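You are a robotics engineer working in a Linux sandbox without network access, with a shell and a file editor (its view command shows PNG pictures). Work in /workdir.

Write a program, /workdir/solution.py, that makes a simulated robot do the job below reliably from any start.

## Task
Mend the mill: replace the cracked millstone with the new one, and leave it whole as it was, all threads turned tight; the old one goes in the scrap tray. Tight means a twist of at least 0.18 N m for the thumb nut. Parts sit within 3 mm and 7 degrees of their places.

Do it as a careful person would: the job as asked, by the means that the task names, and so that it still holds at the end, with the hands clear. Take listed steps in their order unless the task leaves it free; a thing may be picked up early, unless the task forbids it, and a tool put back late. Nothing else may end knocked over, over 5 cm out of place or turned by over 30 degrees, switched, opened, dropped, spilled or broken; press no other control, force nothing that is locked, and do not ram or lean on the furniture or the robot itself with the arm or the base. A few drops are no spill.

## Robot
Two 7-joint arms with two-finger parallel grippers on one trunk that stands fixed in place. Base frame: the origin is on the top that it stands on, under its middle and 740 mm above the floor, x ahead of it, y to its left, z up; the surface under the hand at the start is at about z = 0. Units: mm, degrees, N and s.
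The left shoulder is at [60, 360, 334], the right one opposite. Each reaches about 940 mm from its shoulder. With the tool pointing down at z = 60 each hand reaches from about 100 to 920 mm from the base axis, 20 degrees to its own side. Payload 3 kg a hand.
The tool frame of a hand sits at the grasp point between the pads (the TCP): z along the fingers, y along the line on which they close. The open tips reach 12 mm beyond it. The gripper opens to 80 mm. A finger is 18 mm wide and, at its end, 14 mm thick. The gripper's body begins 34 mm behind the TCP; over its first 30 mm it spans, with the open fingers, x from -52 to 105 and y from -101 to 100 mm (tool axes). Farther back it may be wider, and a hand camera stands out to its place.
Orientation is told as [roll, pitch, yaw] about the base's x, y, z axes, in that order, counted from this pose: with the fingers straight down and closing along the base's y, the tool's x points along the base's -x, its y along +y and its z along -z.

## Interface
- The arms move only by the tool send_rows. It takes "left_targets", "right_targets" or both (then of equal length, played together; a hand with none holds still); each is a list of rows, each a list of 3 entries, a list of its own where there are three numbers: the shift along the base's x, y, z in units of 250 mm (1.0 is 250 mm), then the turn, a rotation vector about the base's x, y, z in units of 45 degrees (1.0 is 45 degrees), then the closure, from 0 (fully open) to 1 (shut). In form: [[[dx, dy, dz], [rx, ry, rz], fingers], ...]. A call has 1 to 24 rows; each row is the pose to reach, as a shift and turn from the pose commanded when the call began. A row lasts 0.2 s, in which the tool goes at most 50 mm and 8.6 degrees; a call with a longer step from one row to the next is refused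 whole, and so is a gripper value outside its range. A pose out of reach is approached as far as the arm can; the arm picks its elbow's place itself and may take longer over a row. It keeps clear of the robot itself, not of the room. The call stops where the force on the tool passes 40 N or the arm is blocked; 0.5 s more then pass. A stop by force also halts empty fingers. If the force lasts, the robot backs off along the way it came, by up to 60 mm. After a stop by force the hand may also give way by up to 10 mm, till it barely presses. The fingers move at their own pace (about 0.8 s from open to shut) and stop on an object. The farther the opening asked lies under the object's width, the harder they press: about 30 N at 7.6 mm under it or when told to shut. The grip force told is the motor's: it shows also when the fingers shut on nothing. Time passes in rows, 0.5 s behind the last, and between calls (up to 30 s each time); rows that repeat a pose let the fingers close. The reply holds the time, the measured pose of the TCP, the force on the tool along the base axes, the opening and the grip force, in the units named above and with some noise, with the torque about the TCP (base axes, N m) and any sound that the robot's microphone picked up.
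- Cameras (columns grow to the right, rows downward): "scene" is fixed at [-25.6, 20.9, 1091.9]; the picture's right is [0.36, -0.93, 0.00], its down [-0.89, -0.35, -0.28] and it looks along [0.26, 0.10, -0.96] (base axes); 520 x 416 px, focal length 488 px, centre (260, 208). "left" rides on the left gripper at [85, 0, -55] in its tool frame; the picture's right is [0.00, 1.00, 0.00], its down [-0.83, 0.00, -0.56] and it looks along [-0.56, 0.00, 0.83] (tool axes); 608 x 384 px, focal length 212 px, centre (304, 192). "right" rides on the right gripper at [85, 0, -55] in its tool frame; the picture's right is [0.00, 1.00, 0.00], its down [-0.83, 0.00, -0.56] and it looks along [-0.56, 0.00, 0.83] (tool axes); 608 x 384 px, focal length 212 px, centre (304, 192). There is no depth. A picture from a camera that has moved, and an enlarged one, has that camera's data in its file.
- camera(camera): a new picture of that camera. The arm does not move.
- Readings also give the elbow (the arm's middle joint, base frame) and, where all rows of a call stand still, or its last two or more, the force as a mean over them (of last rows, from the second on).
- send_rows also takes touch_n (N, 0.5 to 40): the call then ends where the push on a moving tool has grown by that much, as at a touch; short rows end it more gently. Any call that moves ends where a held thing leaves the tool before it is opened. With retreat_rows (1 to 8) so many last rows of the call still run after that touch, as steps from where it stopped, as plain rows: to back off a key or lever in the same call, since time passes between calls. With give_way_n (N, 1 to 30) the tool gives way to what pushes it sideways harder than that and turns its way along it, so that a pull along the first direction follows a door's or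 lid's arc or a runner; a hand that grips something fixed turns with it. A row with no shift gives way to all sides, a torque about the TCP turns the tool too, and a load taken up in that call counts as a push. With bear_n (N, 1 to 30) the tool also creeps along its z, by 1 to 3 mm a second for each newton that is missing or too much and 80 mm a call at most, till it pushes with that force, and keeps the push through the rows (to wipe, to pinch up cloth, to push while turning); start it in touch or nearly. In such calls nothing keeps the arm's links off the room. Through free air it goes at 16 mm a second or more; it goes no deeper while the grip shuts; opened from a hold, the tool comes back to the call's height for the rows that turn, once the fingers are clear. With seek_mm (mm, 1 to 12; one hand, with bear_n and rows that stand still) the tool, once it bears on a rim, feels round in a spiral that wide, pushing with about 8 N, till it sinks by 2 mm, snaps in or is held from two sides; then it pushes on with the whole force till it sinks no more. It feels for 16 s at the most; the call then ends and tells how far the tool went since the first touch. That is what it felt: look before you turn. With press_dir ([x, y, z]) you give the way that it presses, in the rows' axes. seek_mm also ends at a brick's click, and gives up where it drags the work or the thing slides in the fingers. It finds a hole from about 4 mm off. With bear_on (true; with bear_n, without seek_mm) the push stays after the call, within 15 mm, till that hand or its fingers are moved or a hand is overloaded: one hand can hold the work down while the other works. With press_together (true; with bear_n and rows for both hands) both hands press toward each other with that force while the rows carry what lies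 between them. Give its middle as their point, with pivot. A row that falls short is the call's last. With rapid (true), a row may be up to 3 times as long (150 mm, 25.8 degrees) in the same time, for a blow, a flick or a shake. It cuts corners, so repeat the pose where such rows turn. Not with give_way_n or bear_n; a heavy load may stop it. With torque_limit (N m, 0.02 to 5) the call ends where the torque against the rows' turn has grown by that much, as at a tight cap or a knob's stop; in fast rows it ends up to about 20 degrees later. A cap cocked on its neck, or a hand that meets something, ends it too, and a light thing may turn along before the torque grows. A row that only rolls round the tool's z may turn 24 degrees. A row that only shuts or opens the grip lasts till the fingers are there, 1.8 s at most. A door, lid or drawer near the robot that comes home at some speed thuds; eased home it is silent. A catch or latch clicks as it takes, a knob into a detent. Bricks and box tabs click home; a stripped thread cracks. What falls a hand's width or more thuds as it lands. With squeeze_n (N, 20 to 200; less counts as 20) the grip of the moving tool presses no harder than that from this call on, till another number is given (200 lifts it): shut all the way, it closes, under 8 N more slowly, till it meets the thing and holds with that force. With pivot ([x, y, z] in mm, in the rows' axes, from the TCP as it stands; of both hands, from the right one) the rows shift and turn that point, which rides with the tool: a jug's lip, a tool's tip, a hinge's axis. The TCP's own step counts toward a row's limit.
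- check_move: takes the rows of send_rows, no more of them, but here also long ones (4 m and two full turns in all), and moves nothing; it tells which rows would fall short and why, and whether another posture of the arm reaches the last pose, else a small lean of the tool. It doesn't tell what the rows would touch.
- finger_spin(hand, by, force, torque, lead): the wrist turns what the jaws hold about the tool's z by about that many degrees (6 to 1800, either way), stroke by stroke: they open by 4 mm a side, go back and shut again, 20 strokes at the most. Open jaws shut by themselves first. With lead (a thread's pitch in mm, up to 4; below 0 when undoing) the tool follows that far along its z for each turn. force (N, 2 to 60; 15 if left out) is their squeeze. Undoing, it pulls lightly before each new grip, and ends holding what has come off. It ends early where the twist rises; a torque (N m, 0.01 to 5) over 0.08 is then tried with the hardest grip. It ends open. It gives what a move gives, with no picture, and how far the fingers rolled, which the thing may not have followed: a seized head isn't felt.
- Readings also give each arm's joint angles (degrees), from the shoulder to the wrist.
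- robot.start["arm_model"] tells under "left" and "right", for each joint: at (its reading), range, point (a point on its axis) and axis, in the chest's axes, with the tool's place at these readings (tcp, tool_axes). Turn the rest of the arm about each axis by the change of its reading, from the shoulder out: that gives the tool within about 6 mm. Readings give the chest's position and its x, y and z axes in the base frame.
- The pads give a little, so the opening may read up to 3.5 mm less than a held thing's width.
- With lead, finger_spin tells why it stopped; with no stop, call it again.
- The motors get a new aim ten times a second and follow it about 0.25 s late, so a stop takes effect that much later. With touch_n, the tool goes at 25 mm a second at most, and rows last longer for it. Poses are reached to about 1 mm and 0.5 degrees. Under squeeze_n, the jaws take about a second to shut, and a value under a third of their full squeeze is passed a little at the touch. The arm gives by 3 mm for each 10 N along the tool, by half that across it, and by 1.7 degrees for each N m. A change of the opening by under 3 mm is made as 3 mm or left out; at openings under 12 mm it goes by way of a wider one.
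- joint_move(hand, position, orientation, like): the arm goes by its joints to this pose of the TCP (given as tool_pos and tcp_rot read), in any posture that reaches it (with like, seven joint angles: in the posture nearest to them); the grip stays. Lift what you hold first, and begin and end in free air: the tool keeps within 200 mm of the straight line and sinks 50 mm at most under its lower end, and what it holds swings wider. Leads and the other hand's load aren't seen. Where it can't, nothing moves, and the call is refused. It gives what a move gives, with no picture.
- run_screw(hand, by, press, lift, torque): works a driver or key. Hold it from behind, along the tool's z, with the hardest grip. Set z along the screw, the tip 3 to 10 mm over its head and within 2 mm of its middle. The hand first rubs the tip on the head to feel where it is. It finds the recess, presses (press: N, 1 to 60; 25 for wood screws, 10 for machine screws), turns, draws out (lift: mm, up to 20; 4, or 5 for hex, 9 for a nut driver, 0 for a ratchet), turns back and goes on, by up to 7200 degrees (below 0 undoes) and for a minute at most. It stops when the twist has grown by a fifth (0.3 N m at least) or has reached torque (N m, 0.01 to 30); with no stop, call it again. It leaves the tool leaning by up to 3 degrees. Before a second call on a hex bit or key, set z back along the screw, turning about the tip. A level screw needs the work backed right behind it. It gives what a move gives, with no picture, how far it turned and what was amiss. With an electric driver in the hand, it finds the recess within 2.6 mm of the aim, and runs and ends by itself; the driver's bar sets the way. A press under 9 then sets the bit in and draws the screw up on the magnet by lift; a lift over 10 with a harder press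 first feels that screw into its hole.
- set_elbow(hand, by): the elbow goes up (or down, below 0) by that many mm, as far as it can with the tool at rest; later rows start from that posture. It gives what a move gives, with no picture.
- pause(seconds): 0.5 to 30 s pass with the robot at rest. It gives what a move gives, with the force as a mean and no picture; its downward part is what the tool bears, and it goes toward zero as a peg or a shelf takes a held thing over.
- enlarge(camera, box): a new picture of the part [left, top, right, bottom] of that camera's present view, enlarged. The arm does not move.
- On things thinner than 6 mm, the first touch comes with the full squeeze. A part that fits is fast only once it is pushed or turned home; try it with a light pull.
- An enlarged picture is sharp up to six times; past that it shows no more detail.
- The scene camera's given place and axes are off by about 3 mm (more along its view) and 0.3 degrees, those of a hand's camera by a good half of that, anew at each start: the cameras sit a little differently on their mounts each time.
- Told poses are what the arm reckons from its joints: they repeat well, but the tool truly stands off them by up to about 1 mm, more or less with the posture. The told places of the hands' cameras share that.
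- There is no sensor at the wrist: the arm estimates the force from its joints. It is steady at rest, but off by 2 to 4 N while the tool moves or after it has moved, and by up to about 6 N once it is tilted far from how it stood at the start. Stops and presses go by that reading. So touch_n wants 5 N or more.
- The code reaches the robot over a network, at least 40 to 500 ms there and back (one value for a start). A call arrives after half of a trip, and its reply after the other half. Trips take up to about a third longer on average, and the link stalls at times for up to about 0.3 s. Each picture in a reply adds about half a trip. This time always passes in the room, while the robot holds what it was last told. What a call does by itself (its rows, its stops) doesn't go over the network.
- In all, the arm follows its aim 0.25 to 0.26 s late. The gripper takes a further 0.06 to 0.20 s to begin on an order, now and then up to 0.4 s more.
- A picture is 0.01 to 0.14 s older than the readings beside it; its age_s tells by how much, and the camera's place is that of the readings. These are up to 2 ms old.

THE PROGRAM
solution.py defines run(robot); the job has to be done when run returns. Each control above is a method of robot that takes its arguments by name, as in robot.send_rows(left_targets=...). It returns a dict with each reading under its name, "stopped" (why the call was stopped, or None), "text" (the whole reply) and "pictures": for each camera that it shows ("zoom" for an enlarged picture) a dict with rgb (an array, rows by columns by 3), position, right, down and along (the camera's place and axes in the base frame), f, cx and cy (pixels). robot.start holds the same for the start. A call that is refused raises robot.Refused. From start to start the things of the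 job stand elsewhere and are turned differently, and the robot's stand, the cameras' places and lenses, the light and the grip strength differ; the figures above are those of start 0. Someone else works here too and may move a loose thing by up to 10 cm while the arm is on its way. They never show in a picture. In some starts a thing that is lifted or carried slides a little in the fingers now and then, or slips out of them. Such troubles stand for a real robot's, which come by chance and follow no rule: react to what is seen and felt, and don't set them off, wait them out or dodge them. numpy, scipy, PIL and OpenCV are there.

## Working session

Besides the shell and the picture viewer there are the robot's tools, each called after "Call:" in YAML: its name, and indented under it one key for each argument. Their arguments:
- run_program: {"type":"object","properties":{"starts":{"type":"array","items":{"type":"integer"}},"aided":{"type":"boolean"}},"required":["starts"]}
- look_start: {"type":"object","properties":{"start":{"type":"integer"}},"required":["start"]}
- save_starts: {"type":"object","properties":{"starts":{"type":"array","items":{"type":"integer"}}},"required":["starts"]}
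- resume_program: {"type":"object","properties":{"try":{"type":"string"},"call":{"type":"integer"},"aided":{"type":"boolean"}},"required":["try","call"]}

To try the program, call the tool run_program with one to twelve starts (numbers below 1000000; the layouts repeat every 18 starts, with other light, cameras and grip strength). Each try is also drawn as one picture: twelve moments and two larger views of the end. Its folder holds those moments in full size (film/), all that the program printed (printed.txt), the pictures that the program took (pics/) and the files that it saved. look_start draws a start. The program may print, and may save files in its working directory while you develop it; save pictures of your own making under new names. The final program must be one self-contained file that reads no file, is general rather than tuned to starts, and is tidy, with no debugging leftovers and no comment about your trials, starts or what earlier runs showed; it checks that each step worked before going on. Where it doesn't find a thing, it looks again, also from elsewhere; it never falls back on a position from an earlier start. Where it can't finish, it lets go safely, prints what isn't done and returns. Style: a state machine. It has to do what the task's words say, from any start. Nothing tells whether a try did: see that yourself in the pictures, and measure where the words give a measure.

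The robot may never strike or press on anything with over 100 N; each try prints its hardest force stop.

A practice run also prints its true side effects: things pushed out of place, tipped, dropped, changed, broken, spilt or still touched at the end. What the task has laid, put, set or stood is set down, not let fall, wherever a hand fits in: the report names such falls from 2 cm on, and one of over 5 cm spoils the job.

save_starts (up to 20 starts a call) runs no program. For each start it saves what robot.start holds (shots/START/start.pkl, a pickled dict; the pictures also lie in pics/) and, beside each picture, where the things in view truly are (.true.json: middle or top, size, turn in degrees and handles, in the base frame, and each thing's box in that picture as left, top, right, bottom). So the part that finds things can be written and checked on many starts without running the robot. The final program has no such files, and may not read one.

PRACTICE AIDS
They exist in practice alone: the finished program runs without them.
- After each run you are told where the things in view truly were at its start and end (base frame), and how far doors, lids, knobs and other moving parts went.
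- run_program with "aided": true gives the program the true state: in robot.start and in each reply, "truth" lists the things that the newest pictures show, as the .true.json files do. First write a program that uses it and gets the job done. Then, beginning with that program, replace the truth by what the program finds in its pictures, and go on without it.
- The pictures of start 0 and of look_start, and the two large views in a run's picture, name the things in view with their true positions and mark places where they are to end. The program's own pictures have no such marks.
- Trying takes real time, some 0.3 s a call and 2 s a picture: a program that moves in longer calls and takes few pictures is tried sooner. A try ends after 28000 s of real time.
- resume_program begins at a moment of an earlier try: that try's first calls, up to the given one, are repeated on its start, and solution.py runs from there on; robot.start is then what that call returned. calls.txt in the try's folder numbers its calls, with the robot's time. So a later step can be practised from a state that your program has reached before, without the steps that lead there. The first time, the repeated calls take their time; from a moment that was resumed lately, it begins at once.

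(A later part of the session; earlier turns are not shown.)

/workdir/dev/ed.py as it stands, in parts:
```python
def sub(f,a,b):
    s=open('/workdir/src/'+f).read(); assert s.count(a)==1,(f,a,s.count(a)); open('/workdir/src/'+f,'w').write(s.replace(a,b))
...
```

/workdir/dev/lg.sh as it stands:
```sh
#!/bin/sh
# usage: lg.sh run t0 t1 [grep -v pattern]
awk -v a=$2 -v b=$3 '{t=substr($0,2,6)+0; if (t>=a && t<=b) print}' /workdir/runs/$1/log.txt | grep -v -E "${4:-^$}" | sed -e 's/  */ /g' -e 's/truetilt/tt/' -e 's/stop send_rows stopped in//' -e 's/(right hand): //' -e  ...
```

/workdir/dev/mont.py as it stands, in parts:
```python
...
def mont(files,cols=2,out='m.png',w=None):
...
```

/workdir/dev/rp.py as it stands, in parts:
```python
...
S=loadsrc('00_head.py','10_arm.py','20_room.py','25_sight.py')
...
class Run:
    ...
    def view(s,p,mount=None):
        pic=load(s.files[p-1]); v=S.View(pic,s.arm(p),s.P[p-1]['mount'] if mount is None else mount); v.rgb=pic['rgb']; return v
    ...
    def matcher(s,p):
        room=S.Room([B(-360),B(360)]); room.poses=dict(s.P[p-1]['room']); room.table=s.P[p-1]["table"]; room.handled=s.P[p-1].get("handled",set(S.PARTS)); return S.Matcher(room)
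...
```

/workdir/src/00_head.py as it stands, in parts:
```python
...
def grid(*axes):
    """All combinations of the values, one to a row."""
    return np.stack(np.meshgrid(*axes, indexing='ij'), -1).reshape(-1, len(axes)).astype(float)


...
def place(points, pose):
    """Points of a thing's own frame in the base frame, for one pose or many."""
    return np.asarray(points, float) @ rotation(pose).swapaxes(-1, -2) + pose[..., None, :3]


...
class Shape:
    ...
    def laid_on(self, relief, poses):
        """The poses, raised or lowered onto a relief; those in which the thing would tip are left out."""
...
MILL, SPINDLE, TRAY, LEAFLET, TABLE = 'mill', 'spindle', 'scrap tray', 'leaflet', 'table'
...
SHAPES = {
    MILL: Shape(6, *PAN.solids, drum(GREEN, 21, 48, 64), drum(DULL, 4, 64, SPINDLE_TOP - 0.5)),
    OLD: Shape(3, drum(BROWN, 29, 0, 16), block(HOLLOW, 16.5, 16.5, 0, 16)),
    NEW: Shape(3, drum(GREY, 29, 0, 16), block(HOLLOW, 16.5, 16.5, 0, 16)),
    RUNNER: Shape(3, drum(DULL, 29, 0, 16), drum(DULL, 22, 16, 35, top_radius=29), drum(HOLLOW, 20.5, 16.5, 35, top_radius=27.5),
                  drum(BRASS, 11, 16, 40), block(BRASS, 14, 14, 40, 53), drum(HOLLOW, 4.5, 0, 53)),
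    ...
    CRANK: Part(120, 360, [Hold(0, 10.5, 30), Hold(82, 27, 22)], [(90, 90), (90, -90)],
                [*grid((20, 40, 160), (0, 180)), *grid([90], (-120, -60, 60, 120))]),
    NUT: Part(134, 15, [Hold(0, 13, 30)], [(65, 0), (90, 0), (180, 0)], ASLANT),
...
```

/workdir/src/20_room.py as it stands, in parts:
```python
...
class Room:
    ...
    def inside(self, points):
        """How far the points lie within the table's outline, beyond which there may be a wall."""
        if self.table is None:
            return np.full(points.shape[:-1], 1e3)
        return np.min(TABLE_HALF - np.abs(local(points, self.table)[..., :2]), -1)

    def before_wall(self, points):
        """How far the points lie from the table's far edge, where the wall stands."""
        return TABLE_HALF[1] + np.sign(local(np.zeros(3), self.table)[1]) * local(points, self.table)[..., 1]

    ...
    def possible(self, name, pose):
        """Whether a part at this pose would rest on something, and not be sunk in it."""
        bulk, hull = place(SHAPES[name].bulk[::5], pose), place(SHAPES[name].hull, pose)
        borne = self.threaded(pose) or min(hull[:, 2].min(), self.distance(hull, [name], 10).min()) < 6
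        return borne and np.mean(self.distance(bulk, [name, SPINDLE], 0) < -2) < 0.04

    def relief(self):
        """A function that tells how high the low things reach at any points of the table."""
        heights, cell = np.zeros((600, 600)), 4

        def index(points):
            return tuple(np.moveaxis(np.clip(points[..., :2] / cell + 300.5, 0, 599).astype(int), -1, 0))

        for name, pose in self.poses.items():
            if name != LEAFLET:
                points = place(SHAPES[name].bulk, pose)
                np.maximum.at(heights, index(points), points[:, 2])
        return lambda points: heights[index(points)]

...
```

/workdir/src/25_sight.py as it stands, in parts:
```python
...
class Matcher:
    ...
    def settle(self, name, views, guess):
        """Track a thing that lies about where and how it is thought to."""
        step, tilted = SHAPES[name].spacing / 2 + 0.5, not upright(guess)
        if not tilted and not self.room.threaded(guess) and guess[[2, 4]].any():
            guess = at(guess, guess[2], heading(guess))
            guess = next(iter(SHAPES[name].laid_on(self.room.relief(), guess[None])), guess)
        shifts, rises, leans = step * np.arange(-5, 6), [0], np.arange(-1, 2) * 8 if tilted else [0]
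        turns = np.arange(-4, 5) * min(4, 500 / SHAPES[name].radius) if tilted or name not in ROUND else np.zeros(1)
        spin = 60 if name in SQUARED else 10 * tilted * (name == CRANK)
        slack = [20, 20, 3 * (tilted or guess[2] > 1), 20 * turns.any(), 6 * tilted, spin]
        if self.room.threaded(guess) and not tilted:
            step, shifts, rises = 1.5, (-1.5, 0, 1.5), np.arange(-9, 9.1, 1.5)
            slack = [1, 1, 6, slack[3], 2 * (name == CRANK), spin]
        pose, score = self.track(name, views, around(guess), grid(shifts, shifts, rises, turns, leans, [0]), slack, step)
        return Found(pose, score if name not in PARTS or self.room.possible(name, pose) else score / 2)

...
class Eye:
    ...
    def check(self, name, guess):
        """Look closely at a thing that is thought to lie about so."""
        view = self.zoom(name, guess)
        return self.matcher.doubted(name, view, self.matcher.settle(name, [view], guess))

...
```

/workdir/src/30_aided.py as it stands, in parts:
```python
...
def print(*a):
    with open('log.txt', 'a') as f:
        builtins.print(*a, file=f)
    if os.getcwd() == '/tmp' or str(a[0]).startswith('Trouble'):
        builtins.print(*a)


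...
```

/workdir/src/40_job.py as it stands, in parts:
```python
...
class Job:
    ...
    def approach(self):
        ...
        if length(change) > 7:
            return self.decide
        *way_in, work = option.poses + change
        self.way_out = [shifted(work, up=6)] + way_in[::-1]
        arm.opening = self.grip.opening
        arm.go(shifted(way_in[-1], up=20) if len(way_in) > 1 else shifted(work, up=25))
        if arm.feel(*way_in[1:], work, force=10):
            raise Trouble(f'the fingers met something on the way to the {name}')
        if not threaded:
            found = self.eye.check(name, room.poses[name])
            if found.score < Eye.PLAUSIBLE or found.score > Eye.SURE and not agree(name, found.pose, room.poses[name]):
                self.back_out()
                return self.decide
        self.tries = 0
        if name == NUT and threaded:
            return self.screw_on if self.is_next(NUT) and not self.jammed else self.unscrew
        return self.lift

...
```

```bash
cd /workdir/dev; ./lg.sh 029_start136 330 790 'sweep|identify' | cut -c1-190 | head -90; sed -n 200,208p ../runs/029_start136/calls.txt | cut -c1-330; ls ../runs/029_start136/pics | sed -n 1,200p | grep png | sed -n 14,24p
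```

```text
[ 332.2 c116 p 28] travel of 270 () cost 33 [350.6 396.6 250 217.6 34 0 ] NoneType
[ 332.2 c117 p 29] hunt crank 0.00 None
[ 332.2 c117 p 29] travel of 146 () None
[ 332.2 c117 p 29] APPROACH crank 
[ 332.2 c117 p 29] travel of 0 (7,) None
[ 332.2 c117 p 29] travel of 12 (7,) None
[ 355.3 c120 p 29] travel of 722 (7,) cost 104 [251 133.2 82.2 120] Pinch
[ 355.3 c121 p 30] check crank -0.10 [258.3 136.5 69.7 203.3 60.2 83.4] ERR [-57.2 50.5 -17.3] yaw 70.7 tt 66
[ 355.3 c122 p 31] hunt crank 0.00 [255.4 134.9 69.1 205.9 66.9 85 ] ERR [-60.2 49 -17.9] yaw 74.9 tt 66
[ 355.3 c123 p 32] check crank -0.09 [258 136.2 71.2 204.1 60.2 82 ] ERR [-57.6 50.3 -15.8] yaw 70.1 tt 66
[ 355.3 c124 p 33] hunt crank 0.00 [255.4 134.9 69.1 205.9 66.9 85 ] ERR [-60.2 49 -17.9] yaw 74.9 tt 66
[ 355.3 c124 p 33] SEARCH crank 
[ 371.9 c126 p 33] travel of 210 () cost -2 [249.5 174.5 250 98.4 34 0 ] NoneType
[ 371.9 c128 p 35] hunt crank 0.07 [242.9 72.5 77.3 349.4 25.2 -2.7] ERR [-72.6 -13.4 -9.7] yaw 130.7 tt 66
[ 401.4 c130 p 35] travel of 210 () cost -2 [325.3 139.1 250 90 34 0 ] NoneType
[ 401.4 c133 p 38] hunt crank 0.03 [573.1 -40.6 13.9 217.4 103.4 89 ] ERR [ 257.5 -126.5 -73.1] yaw 90.4 tt 66
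[ 436.7 c135 p 38] travel of 254 () cost 1 [196.8 277.5 250 20.9 34 0 ] NoneType
[ 436.7 c140 p 43] hunt crank 0.36 [396.2 -50.2 16 41.9 96.3 116.6] ERR [ 80.6 -136.1 -71 ] yaw -57.5 tt 66
[ 476.8 c142 p 43] travel of 200 () cost -1 [501.6 -25.8 250 65.1 34 0 ] NoneType
[ 476.8 c144 p 45] hunt crank 0.41 [255.4 135 69.2 206 67.2 84.9] ERR [-60.2 49.1 -17.8] yaw 74.8 tt 66
[ 476.8 c144 p 45] APPROACH crank 
[ 476.8 c144 p 45] travel of 0 (7,) None
[ 476.8 c144 p 45] travel of 12 (7,) None
[ 509.5 c147 p 45] travel of 721 (7,) cost 101 [265.9 50 81.9 30] Pinch
[ 509.5 c148 p 46] check crank -0.01 [256.1 137.4 67.9 207.8 61.5 80.3] ERR [-59.4 51.5 -19.1] yaw 72.1 tt 66
[ 509.5 c150 p 48] hunt crank 0.35 [310.1 82.4 134 39.3 154.6 4.1] ERR [-5.4 -3.6 47 ] yaw -172.6 tt 66
[ 509.5 c151 p 49] check crank 0.36 [309.9 82 134.4 40.3 153.4 4.9] ERR [-5.7 -4 47.4] yaw -170.7 tt 66
[ 509.5 c151 p 49] APPROACH crank 
[ 509.5 c151 p 49] travel of 0 (7,) None
[ 529.9 c154 p 49] travel of 26 (7,) cost 351 [256.5 45.9 76.2 220.3 50 0 ] Grip
[ 529.9 c155 p 50] check crank 0.16 [305.2 76.8 131.7 35.9 146.2 1.8] ERR [-10.4 -9.1 44.7] yaw -178.3 tt 66
[ 529.9 c158 p 53] hunt crank 0.31 [325 87.1 113.9 211.9 52.9 -0.4] ERR [ 9.4 1.2 26.9] yaw -4.6 tt 66
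[ 529.9 c159 p 54] check crank 0.38 [323.8 89.1 116.4 210.9 53.1 2 ] ERR [ 8.2 3.2 29.4] yaw -3.0 tt 66
[ 529.9 c159 p 54] APPROACH crank 
[ 529.9 c159 p 54] travel of 0 (7,) None
[ 529.9 c159 p 54] travel of 26 (7,) None
[ 529.9 c159 p 54] travel of 933 (7,) None
[ 529.9 c159 p 54] travel of 0 (2,) None
[ 529.9 c159 p 54] travel of 26 (2,) None
[ 559.7 c162 p 54] travel of 933 (2,) cost 138 [317.8 84.1 131.7 240] Pinch
[ 559.7 c163 p 55] check crank -0.01 [310.2 92.6 116.8 204.2 60.6 0.8] ERR [-5.4 6.6 29.8] yaw -11.0 tt 66
[ 559.7 c164 p 56] hunt crank 0.00 [323.8 89.1 116.4 210.9 53.1 2 ] ERR [ 8.2 3.2 29.4] yaw -3.0 tt 66
[ 559.7 c165 p 57] check crank -0.01 [310.8 93 117.8 204.1 60.6 0.8] ERR [-4.8 7.1 30.8] yaw -11.1 tt 66
[ 559.7 c166 p 58] hunt crank 0.00 [323.8 89.1 116.4 210.9 53.1 2 ] ERR [ 8.2 3.2 29.4] yaw -3.0 tt 66
[ 559.7 c166 p 58] SEARCH crank 
[ 580.3 c168 p 58] travel of 200 () cost 0 [283.8 89.4 250 179.6 34 0 ] NoneType
[ 580.3 c170 p 60] hunt crank 0.07 [ 249.7 -100.1 14.8 187.3 74.3 84.2] ERR [ -65.9 -186 -72.2] yaw 55.5 tt 66
[ 611.5 c172 p 60] travel of 210 () cost -3 [285.3 99.1 250 180 34 0 ] NoneType
[ 611.5 c174 p 62] hunt crank 0.17 [326.4 95 129 33.3 168.3 -2.2] ERR [10.8 9.1 42 ] yaw 175.1 tt 66
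[ 642.6 c176 p 62] travel of 200 () cost -2 [448.5 -45.2 250 155.1 34 0 ] NoneType
[ 642.6 c179 p 65] hunt crank 0.09 [ 340.5 -471.9 13.9 315.6 81.5 91 ] ERR [ 24.9 -557.8 -73.1] yaw -169.4 tt 66
[ 672.4 c181 p 65] travel of 254 () cost 4 [196.8 277.5 250 20.9 34 0 ] NoneType
[ 672.4 c186 p 70] hunt crank 0.32 [398.4 -53.3 16.2 41.6 96 115.3] ERR [ 82.9 -139.2 -70.8] yaw -59.1 tt 66
[ 710.4 c188 p 70] travel of 38 () cost 61 [ 444.6 -247.2 250 100.6 34 0 ] NoneType
[ 710.4 c191 p 73] hunt crank 0.38 [ 360.2 -477 10.7 138.1 101.6 86.5] ERR [ 44.7 -562.9 -76.3] yaw 8.6 tt 66
[ 710.4 c191 p 73] travel of 146 () None
[ 736.8 c193 p 73] travel of 270 () cost 2 [713.9 200.3 250 189.3 34 0 ] NoneType
[ 736.8 c194 p 74] hunt crank 0.00 None
[ 749.6 c199 p 74] travel of 270 () cost 29 [350.6 396.6 250 217.6 34 0 ] NoneType
[ 749.6 c200 p 75] hunt crank 0.00 None
[ 749.6 c200 p 75] APPROACH runner 
[ 765.9 c202 p 75] travel of 4 (7,) cost 4 [325.3 99.1 134 135] Grip
[ 765.9 c203 p 76] check runner 0.46 [ 325.8 99.4 80.2 -135 0 -2.1] ERR [-0.2 0.4 -0.3] yaw -3.1 tt 0
[ 768.7 c205 p 76] TROUBLE the right hand did not get through: it fell short
[ 768.7 c205 p 76] RECOVER runner fitting
[ 772.5 c207 p 76] TROUBLE the right hand did not get through: it fell short
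[ 772.5 c207 p 76] RECOVER runner fitting
[ 775.3 c209 p 76] APPROACH runner 
[ 779.3 c211 p 76] travel of 4 (7,) cost 4 [325.3 99.1 134 45] Grip
[ 779.3 c212 p 77] check runner 0.34 [ 325.2 99 81.2 -135 0 1.3] ERR [-0.8 0 0.7] yaw -0.6 tt 0
[ 779.3 c214 p 79] hunt runner 0.21 [323.8 97 86.6 0 0 -46.3] ERR [-2.2 -2 6.1] yaw -3.3 tt 0
[ 785.0 c216 p 79] LIFT runner fitting
[ 788.6 c219 p 80] in_fingers runner 0.58 [ 0 0 54 180 0 14.] -> [ -0.5 -0.5 54.7 -179.7 0.4 14 ] ERR [ 0.3 0.6 -0.3] yaw 0.4 tt 0
[ 788.6 c219 p 80] SET_ASIDE runner fitting
200 749.8 s camera
201 762.0 s check_move
202 765.9 s send_rows
203 766.2 s enlarge
204 767.8 s send_rows
205 768.7 s send_rows
206 771.1 s send_rows
207 772.5 s send_rows
208 773.9 s send_rows
089_zoom.png
093_zoom.png
094_zoom.png
1002_zoom.png
1005_zoom.png
1009_zoom.png
1012_zoom.png
1016_zoom.png
1019_zoom.png
1023_zoom.png
1026_zoom.png
```

```bash
cd /workdir/dev; cat rp.py | head -80; cat mont.py; ls ../runs/029_start136/pics/*.png | xargs -n1 basename | sort -n | sed -n 12,62p | tr '\n' ' '
```

```text
"""replay tools for runs made with 90_dev.py"""
import sys,os,glob,pickle,time,types,numpy as np,cv2
sys.path.insert(0,'/workdir/dev')
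from util import load
from mont import mont
np.set_printoptions(precision=1,suppress=True,linewidth=200)
def loadsrc(*files):
    m=types.ModuleType('S'); sys.modules['S']=m
    exec(compile(''.join(open('/workdir/src/'+f).read() for f in files),'S','exec'),m.__dict__); return m
S=loadsrc('00_head.py','10_arm.py','20_room.py','25_sight.py')
TRUE = {'thumb nut': S.NUT, 'mill crank': S.CRANK, 'runner stone': S.RUNNER, 'cracked millstone': S.OLD, 'new millstone': S.NEW,'poppy seed mill': S.MILL, 'scrap tray': S.TRAY, 'leaflet': S.LEAFLET}
def tpose(t):
    c = t.get('centre', t.get('top'))
    p = np.array([c[0], c[1], t.get('foot_top_z', [0])[0], t['yaw'], t.get('tilt', 0), 0.])
    a, n = np.radians(p[3]), t['name']
    if n == 'mill crank': p[:2] -= 39 * np.array([np.cos(a), np.sin(a)])
    if n == 'poppy seed mill': p[:2] += 12 * np.array([-np.sin(a), np.cos(a)])
    if 'size' in t and len(t['size']) == 3 and n != 'scrap tray': p[2] = c[2] - t['size'][2] / 2
    if n in ('scrap tray', 'leaflet', 'poppy seed mill'): p[2] = 0
    return p
class B:
    def __init__(s,y): s.shoulder=np.array([60,y,334.])
class Run:
    def __init__(s,d):
        s.d=d if '/' in d else '/workdir/runs/'+d
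        D=pickle.load(open(s.d+'/dev.pkl','rb')); s.P,s.states=D['pics'],D['states']
        s.files=sorted((f for f in glob.glob(s.d+'/pics/*.png') if not os.path.basename(f).startswith('000_')),key=lambda f:int(os.path.basename(f).split('_')[0]))
        assert len(s.files)==len(s.P),(len(s.files),len(s.P))
    def arm(s,p):
        l=s.P[p-1]; return types.SimpleNamespace(pose=l['pose'],turned=l['turned'],width=l['width'],held=l['held'],grip=l["grip"] and (S.Grip if len(l["grip"])==6 else S.Pinch)(*l["grip"]),hand='right')
    def view(s,p,mount=None):
        pic=load(s.files[p-1]); v=S.View(pic,s.arm(p),s.P[p-1]['mount'] if mount is None else mount); v.rgb=pic['rgb']; return v
    def truth(s,p):
        T={}
        for l in s.P[:p]:
            for t in l['truth'] or []:
                if t['name'] in TRUE and ('centre' in t or TRUE[t['name']] not in T): T[TRUE[t['name']]]=tpose(t)
        return T
    def matcher(s,p):
        room=S.Room([B(-360),B(360)]); room.poses=dict(s.P[p-1]['room']); room.table=s.P[p-1]["table"]; room.handled=s.P[p-1].get("handled",set(S.PARTS)); return S.Matcher(room)
def draw(v,m,name,pose,col=(255,0,255),im=None,k=1):
    if im is None: im=cv2.resize(np.ascontiguousarray(v.rgb[...,::-1]),None,fx=k,fy=k)
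    for _,marks in m.sightings(name,[v],pose):
        for q in (v.project(S.place(marks.points,pose))+.5)*k-.5: cv2.circle(im,tuple(int(round(x)) for x in q),1,col,-1)
    return im
def crop(v,P,size=400,m=12,gamma=.75):
    q=v.project(P); lo=q.min(0)-m; hi=q.max(0)+m; c=(lo+hi)/2; r=(hi-lo).max()/2; s=size/2/r
    M=np.array([[s,0,size/2-s*c[0]],[0,s,size/2-s*c[1]]]); im=cv2.warpAffine(np.ascontiguousarray(v.rgb[:,:,::-1]),M,(size,size),flags=cv2.INTER_CUBIC)
    return (255*(im/255.)**gamma).astype(np.uint8),(lambda P:(v.project(P)-c)*s+size/2)
def dots(im,q,col=(255,255,0),r=1):
    for x,y in q:
        if abs(x)<1e4 and abs(y)<1e4: cv2.circle(im,(int(x*16),int(y*16)),int(16*r),col,-1,cv2.LINE_AA,4)
def over(v,m,name,pose,size=400,text='',margin=25):
    im,pr=crop(v,S.place(S.SHAPES[name].hull,pose),size,margin)
    for _,marks in m.sightings(name,[v],pose): dots(im,pr(S.place(marks.points,pose)))
    cv2.putText(im,text,(4,14),0,.5,(255,255,255),1); return im
class Refused(Exception): pass
def job_at(d,k,SS=None):
    """a Job without a robot, in the state k of a run"""
    SS=SS or loadsrc('00_head.py','10_arm.py','20_room.py','25_sight.py','40_job.py')
    st=Run(d).states[k]; start=pickle.load(open('/workdir/shots/0/start.pkl','rb'))
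    robot=types.SimpleNamespace(start=start,Refused=Refused,check_move=lambda **k:{})
    job=SS.Job(robot); r=job.room; r.poses=dict(st['room']); r.table=st['table']; r.crank_turn=st['crank_turn']
    a=job.arm; a.aim=a.pose=st['aim']; a.aim_turned=a.turned=SS.rotation(a.aim); a.held=st['held']; a.grip=st['grip'] and SS.Grip(*st['grip']); a.opening=st['opening']; a.width=a.grip.width if a.grip else a.opening
    for n,v in st['job'].items(): setattr(job,n,v)
    job.spins=st['spins']; return SS,job
import sys,cv2,numpy as np
def mont(files,cols=2,out='m.png',w=None):
    ims=[cv2.imread(f) if isinstance(f,str) else f for f in files]
    if w: ims=[cv2.resize(i,(w,int(i.shape[0]*w/i.shape[1])),interpolation=cv2.INTER_AREA if i.shape[1]>w else cv2.INTER_CUBIC) for i in ims]
    H=max(i.shape[0] for i in ims); W=max(i.shape[1] for i in ims)
    rows=(len(ims)+cols-1)//cols
    o=np.zeros((rows*H,cols*W,3),np.uint8)
    for k,i in enumerate(ims):
        o[k//cols*H:k//cols*H+i.shape[0],k%cols*W:k%cols*W+i.shape[1]]=i
    cv2.imwrite(out,o)
if __name__=='__main__':
    mont(sys.argv[2:],int(sys.argv[1]))
029_zoom.png 081_zoom.png 089_zoom.png 093_zoom.png 094_zoom.png 104_right.png 108_right.png 113_right.png 114_zoom.png 115_zoom.png 117_zoom.png 120_right.png 121_zoom.png 123_zoom.png 124_zoom.png 126_zoom.png 132_right.png 136_right.png 137_zoom.png 138_zoom.png 145_right.png 150_zoom.png 151_right.png 152_zoom.png 153_right.png 157_right.png 158_zoom.png 162_right.png 163_zoom.png 165_zoom.png 168_right.png 169_zoom.png 170_zoom.png 172_zoom.png 173_zoom.png 177_right.png 178_zoom.png 183_zoom.png 184_right.png 185_zoom.png 186_zoom.png 190_zoom.png 191_right.png 192_zoom.png 194_zoom.png 195_zoom.png 199_zoom.png 200_right.png 201_zoom.png 203_right.png 206_right.png 
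```

```bash
cd /workdir/dev; python - <<E
from rp import *
r=Run('029_start136')
mont([r.files[p-1] for p in (14,16,18,20,27,48,53,62,76)],3,'/workdir/m.png',w=608)
E
```

```text
(no output)
```

View /workdir/m.png

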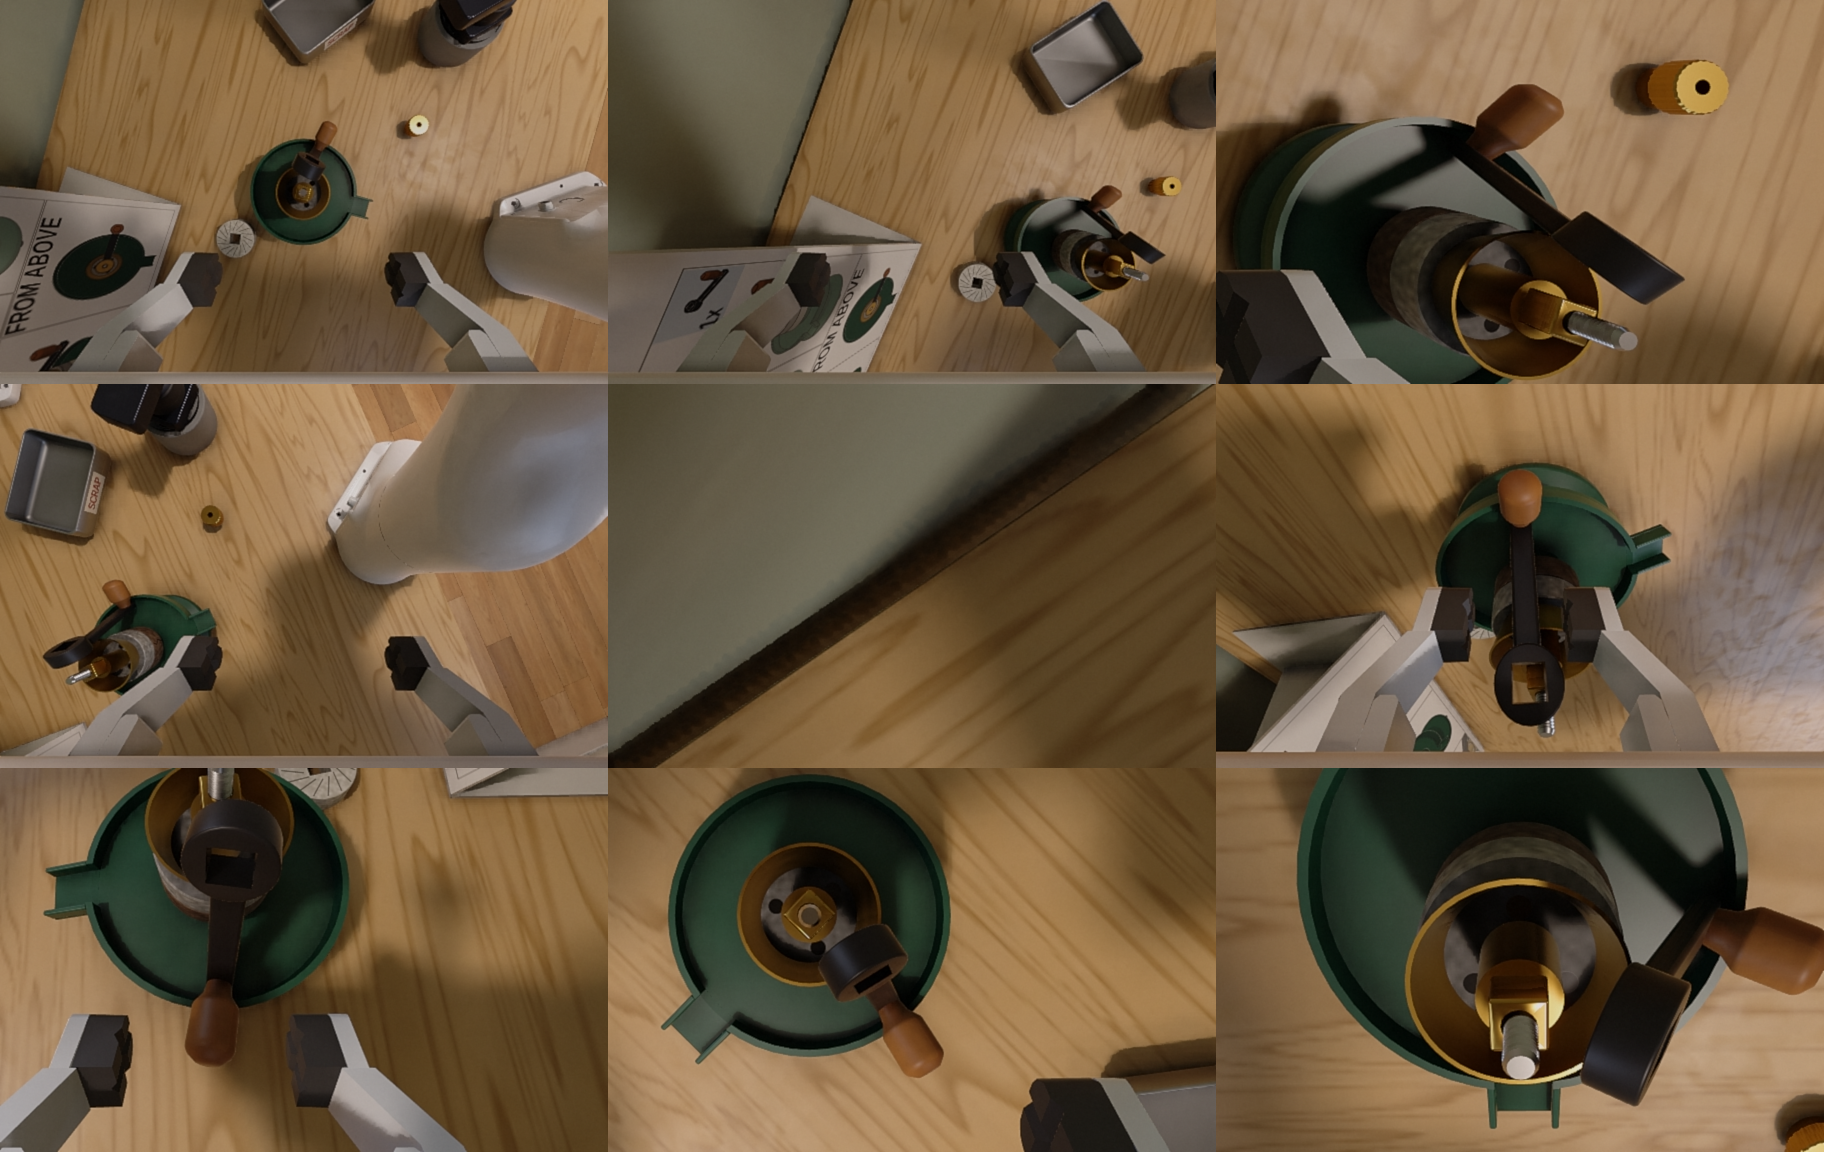

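```bash
cd /workdir; cat src/resume.py; cat dev/t_hunt.py; cat dev/ed.py; PYTHONPATH=dev python - <<E
from ed import *
sub(R,'''    def relief(self):
''','''    def relief(self, skip=None):
''')
sub(R,'''            if name != LEAFLET:
''','''            if name not in (LEAFLET, skip):
''')
sub(V,"laid_on(self.room.relief(), guess[None])","laid_on(self.room.relief(name), guess[None])")
E
cd dev; python - <<E
from rp import *
r=Run('029_start136'); m=r.matcher(27)
p=np.array([364.5,-471.5,12.5,138.4,100.9,90.3]); print(m.room.inside(S.place(S.SHAPES[S.CRANK].hull,p)).round()[::4], m.room.table)
print([t for t in r.P[13]['truth'] if 'crank' in t['name']])
E
```

```text
ARM_MODEL = {'left': {'at': [15.76, 14.46, 3.24, 92.77, -0.85, 72.76, 19.23], 'range': [[-164.0, 164.0], [-99.0, 99.0], [-164.0, 164.0], [6.0, 174.0], [-164.0, 164.0], [-33.0, 179.0], [-209.0, 119.0]], 'point': [[60.0, 360.0, 0.0], [60.0, 360.0, 0.0], [136.0, 338.6, 306.0], [211.5, 312.4, 285.4], [581.4, 185.2, 250.7], [581.4, 185.2, 250.7], [664.6, 156.3, 143.7]], 'axis': [[0.0, 0.0, -1.0], [0.2716, 0.9624, 0.0], [-0.2404, 0.0678, -0.9683], [0.3239, 0.946, -0.0141], [-0.9024, 0.3134, 0.2958], [0.3281, 0.9446, 0.0001], [-0.0006, 0.0001, 1.0]], 'slides': [False, False, False, False, False, False, False], 'tcp': [664.7, 156.3, 43.7], 'tool_axes': [[-1.0, -0.0013, -0.0006], [-0.0013, 1.0, -0.0001], [0.0006, -0.0001, -1.0]]}, 'right': {'at': [3.83, -52.63, -2.92, 155.76, -2.47, 76.94, 2.46], 'range': [[-164.0, 164.0], [-99.0, 99.0], [-164.0, 164.0], [6.0, 174.0], [-164.0, 164.0], [-33.0, 179.0], [-209.0, 119.0]], 'point': [[60.0, -360.0, 0.0], [60.0, -360.0, 0.0], [-190.6, -376.8, 191.8], [-140.4, -377.6, 257.3], [252.0, -363.2, 250.2], [252.0, -363.2, 250.2], [339.8, -359.4, 143.0]], 'axis': [[0.0, 0.0, 1.0],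 [-0.0668, 0.9978, 0.0], [-0.793, -0.0531, 0.607], [-0.0359, 0.9985, 0.0404], [0.9727, 0.0441, -0.2276], [-0.0457, 0.999, -0.0015], [-0.0016, -0.0016, -1.0]], 'slides': [False, False, False, False, False, False, False], 'tcp': [339.6, -359.5, 43.0], 'tool_axes': [[-1.0, -0.0028, 0.0016], [-0.0028, 1.0, -0.0016], [-0.0016, -0.0016, -1.0]]}}
CHEST = [0.0, 0.0, 334.1]


def patch(robot):
    robot.start.setdefault('arm_model', ARM_MODEL)
    robot.start.setdefault('chest position', CHEST)


from rp import *
import re
# stage 1 on whole views, stage 2 on the zooms that followed
def centre_true(r,p,n):
    for l in r.P[:p][::-1]:
        for t in l['truth'] or []:
            if TRUE.get(t['name'])==n and 'centre' in t: return np.array(t['centre']),t.get('tilt',0)
for spec in sys.argv[1:]:
    d,lo,hi=spec.split(':'); r=Run(d); L=open(r.d+'/log.txt').read().split('\n'); done=set()
    for l in L:
        g=re.match(r'\[.*p *(\d+)\]    (sweep|check) (\D*?) [\[\-0]',l)
        if not g or not int(lo)<=int(g[1])<=int(hi) or g[1] in done or g[3] not in S.PARTS: continue
        p,n=int(g[1]),g[3]; m=r.matcher(p); v=r.view(p); sh=S.SHAPES[n]; c,tt=centre_true(r,p,n); t=time.time()
        if n not in m.room.handled or n in m.room.poses: continue
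        done.add(g[1])
        if r.P[p-1]['kind']=='camera':
            out=[]
            for groups in m.ways_to_lie(n,m.spots(n,[v])):
                out.append(' '.join(f"{'*'*int(S.length(sh.centre(f.pose)-c)<.7*sh.radius)}{f.score:.2f}" for f in m.sweep(n,[v],groups,6,360)[:3]))
            print(d[4:],p,n[:6],'WHOLE vis',int(v.shows(c[None])[0]),f'tt{tt:.0f}',' | '.join(out),f'{time.time()-t:.0f}s',flush=True)
        elif g[2]=='check':
            pose=np.array(re.findall(r'\[([^\]c]*)\]',l)[0].split(),float); f=m.identify(n,v,pose); e=S.length(sh.centre(f.pose)-c)
            if f.score>.27 or S.length(sh.centre(pose)-c)<.7*sh.radius: print('   ',p,'old',re.search(r' (-?\d\.\d\d) ',l)[1],f'new {f.score:.2f} err {e:.0f} tilt {abs(S.wrap(f.pose[4])):.0f}/{tt:.0f} {time.time()-t:.0f}s',flush=True)
def sub(f,a,b):
    s=open('/workdir/src/'+f).read(); assert s.count(a)==1,(f,a,s.count(a)); open('/workdir/src/'+f,'w').write(s.replace(a,b))
def span(f,a,b,new):
    s=open('/workdir/src/'+f).read(); i=s.index(a); j=s.index(b,i+1) if b else len(s); open('/workdir/src/'+f,'w').write(s[:i]+new+s[j:])
H,A,R,V,J,D='00_head.py','10_arm.py','20_room.py','25_sight.py','40_job.py','90_dev.py'
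[ -9. -10.   4.   4. -13. -10. -12. -15.  -5.  -2.  -5.  -8.  -6.  -7.   6.   2.   7.   2.  27.  23.] [322.1 100.6  -0.   45.   -0.   -0. ]
[{'name': 'mill crank', 'centre': [284.0, 63.0, 109.0], 'size': [108.0, 30.0, 44.0], 'yaw': -144.0, 'tilt': 66, 'foot_top_z': [51.0, 168.0]}]
```

```bash
cd /workdir; PYTHONPATH=dev python - <<E
from ed import *
sub(H,"[*grid((20, 40, 160), (0, 180)), *grid([90], (-120, -60, 60, 120))]","[*grid((20, 40, 62, 160), (0, 180)), (120, 0), *grid([90], (-120, -60, -30, 30, 60, 120))]")
sub(R,"return borne and np.mean(","return borne and self.before_wall(hull).min() > -5 and np.mean(")
E
cd dev; export OMP_NUM_THREADS=1 OPENBLAS_NUM_THREADS=1; (timeout 500 python t_hunt.py 029_start136:14:45 > /tmp/h0.txt 2>&1 & timeout 500 python t_hunt.py 029_start136:46:75 > /tmp/h1.txt 2>&1; wait); cat /tmp/h0.txt /tmp/h1.txt
```

```text
start136 14 crank WHOLE vis 1 tt66 0.06 0.04 0.03 | 0.08 0.07 0.06 | 0.19 0.17 0.13 25s
start136 15 crank WHOLE vis 1 tt66 *0.06 0.04 0.04 | 0.08 0.07 0.06 | 0.19 0.10 0.08 23s
start136 16 crank WHOLE vis 1 tt66 0.09 *0.04 0.03 | 0.21 0.10 0.08 | *0.41 0.15 0.15 24s
start136 20 crank WHOLE vis 1 tt66 0.16 0.04 0.03 | 0.39 0.15 0.09 | *0.34 0.28 0.17 19s
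start136 25 crank WHOLE vis 0 tt66  | 0.05 0.02 0.02 | 0.08 0.08 0.06 8s
start136 26 crank WHOLE vis 0 tt66  | 0.09 0.08 0.07 | 0.09 0.09 0.07 13s
start136 29 crank WHOLE vis 0 tt66 0.01 0.01 0.00 | 0.08 0.07 0.06 | 0.09 0.07 0.07 15s
    30 old -0.10 new 0.28 err 4 tilt 61/66 4s
start136 31 crank WHOLE vis 1 tt66 *0.06 0.03 0.03 | 0.05 0.03 0.03 | *0.57 0.17 0.16 15s
    32 old -0.09 new 0.27 err 4 tilt 61/66 4s
start136 33 crank WHOLE vis 1 tt66 *0.05 0.04 0.02 | 0.05 0.03 0.03 | *0.57 0.16 0.16 15s
start136 34 crank WHOLE vis 1 tt66 *0.25 0.03 0.03 | 0.08 0.06 0.05 | *0.46 0.15 0.07 24s
start136 36 crank WHOLE vis 1 tt66 0.07 0.04 0.04 | 0.09 0.07 0.07 | 0.40 0.38 0.18 27s
start136 39 crank WHOLE vis 1 tt66 0.17 *0.09 0.05 | 0.33 0.15 0.11 | 0.36 *0.35 0.16 17s
start136 44 crank WHOLE vis 1 tt66 *0.03 0.03 0.03 | 0.09 0.07 0.06 | 0.44 *0.41 0.10 23s
    46 old -0.01 new 0.53 err 4 tilt 64/66 5s
start136 47 crank WHOLE vis 1 tt66 *0.37 *0.04 0.04 | 0.15 0.12 0.06 | *0.62 0.11 0.07 21s
    49 old 0.36 new 0.65 err 3 tilt 65/66 4s
    50 old 0.16 new 0.42 err 2 tilt 67/66 4s
start136 51 crank WHOLE vis 1 tt66 *0.05 0.04 0.02 | 0.09 0.07 0.05 | *0.53 0.07 0.06 17s
    54 old 0.38 new 0.45 err 2 tilt 66/66 5s
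    55 old -0.01 new 0.09 err 99 tilt 0/66 4s
start136 56 crank WHOLE vis 1 tt66 0.03 0.02 0.02 | 0.07 0.05 0.04 | 0.31 0.26 0.18 28s
    57 old -0.01 new 0.10 err 77 tilt 99/66 4s
start136 58 crank WHOLE vis 1 tt66 0.04 0.02 *0.02 | 0.06 0.04 0.04 | 0.30 0.23 0.18 28s
start136 59 crank WHOLE vis 1 tt66 0.07 0.05 0.04 | 0.05 0.04 0.04 | *0.44 0.11 0.10 26s
start136 61 crank WHOLE vis 1 tt66 0.07 0.03 0.03 | 0.07 0.05 0.04 | 0.10 0.08 0.06 25s
start136 63 crank WHOLE vis 0 tt66 0.04 *0.02 0.01 | 0.08 0.06 0.05 | 0.37 0.16 0.11 16s
start136 66 crank WHOLE vis 1 tt66 0.17 0.04 0.03 | 0.36 0.15 0.12 | *0.50 0.18 0.15 17s
start136 71 crank WHOLE vis 0 tt66  | 0.09 0.09 0.08 | 0.11 0.08 0.07 13s
start136 74 crank WHOLE vis 0 tt66  | 0.05 0.05 0.04 | 0.06 0.06 0.05 8s
start136 75 crank WHOLE vis 0 tt66 0.01 0.01 0.00 | 0.07 0.07 0.05 | 0.10 0.10 0.07 12s
```

```bash
cd /workdir; PYTHONPATH=dev python - <<E
from ed import *
sub(J,'''        if not threaded:
            found = self.eye.check(name, room.poses[name])''','''        if not threaded and self.tries < 5:
            found = self.eye.check(name, room.poses[name])''')
E
./build.sh 00_head.py 10_arm.py 20_room.py 25_sight.py 40_job.py 90_dev.py; cd dev; python - <<E
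from rp import *
r=Run('029_start119')
for p in (24,26):
    m=r.matcher(p); v=r.view(p); print(m.settle(S.NEW,[v],m.room.poses[S.NEW]))
E
```

```text
Found(pose=array([183.6, 103.3,  -0. , -17.3,  -0. ,   3.1]), score=np.float64(0.360536991116716))
Found(pose=array([183.6, 103.2,  -0. , -19.1,  -0. ,   5.2]), score=np.float64(0.37029655721863003))
```

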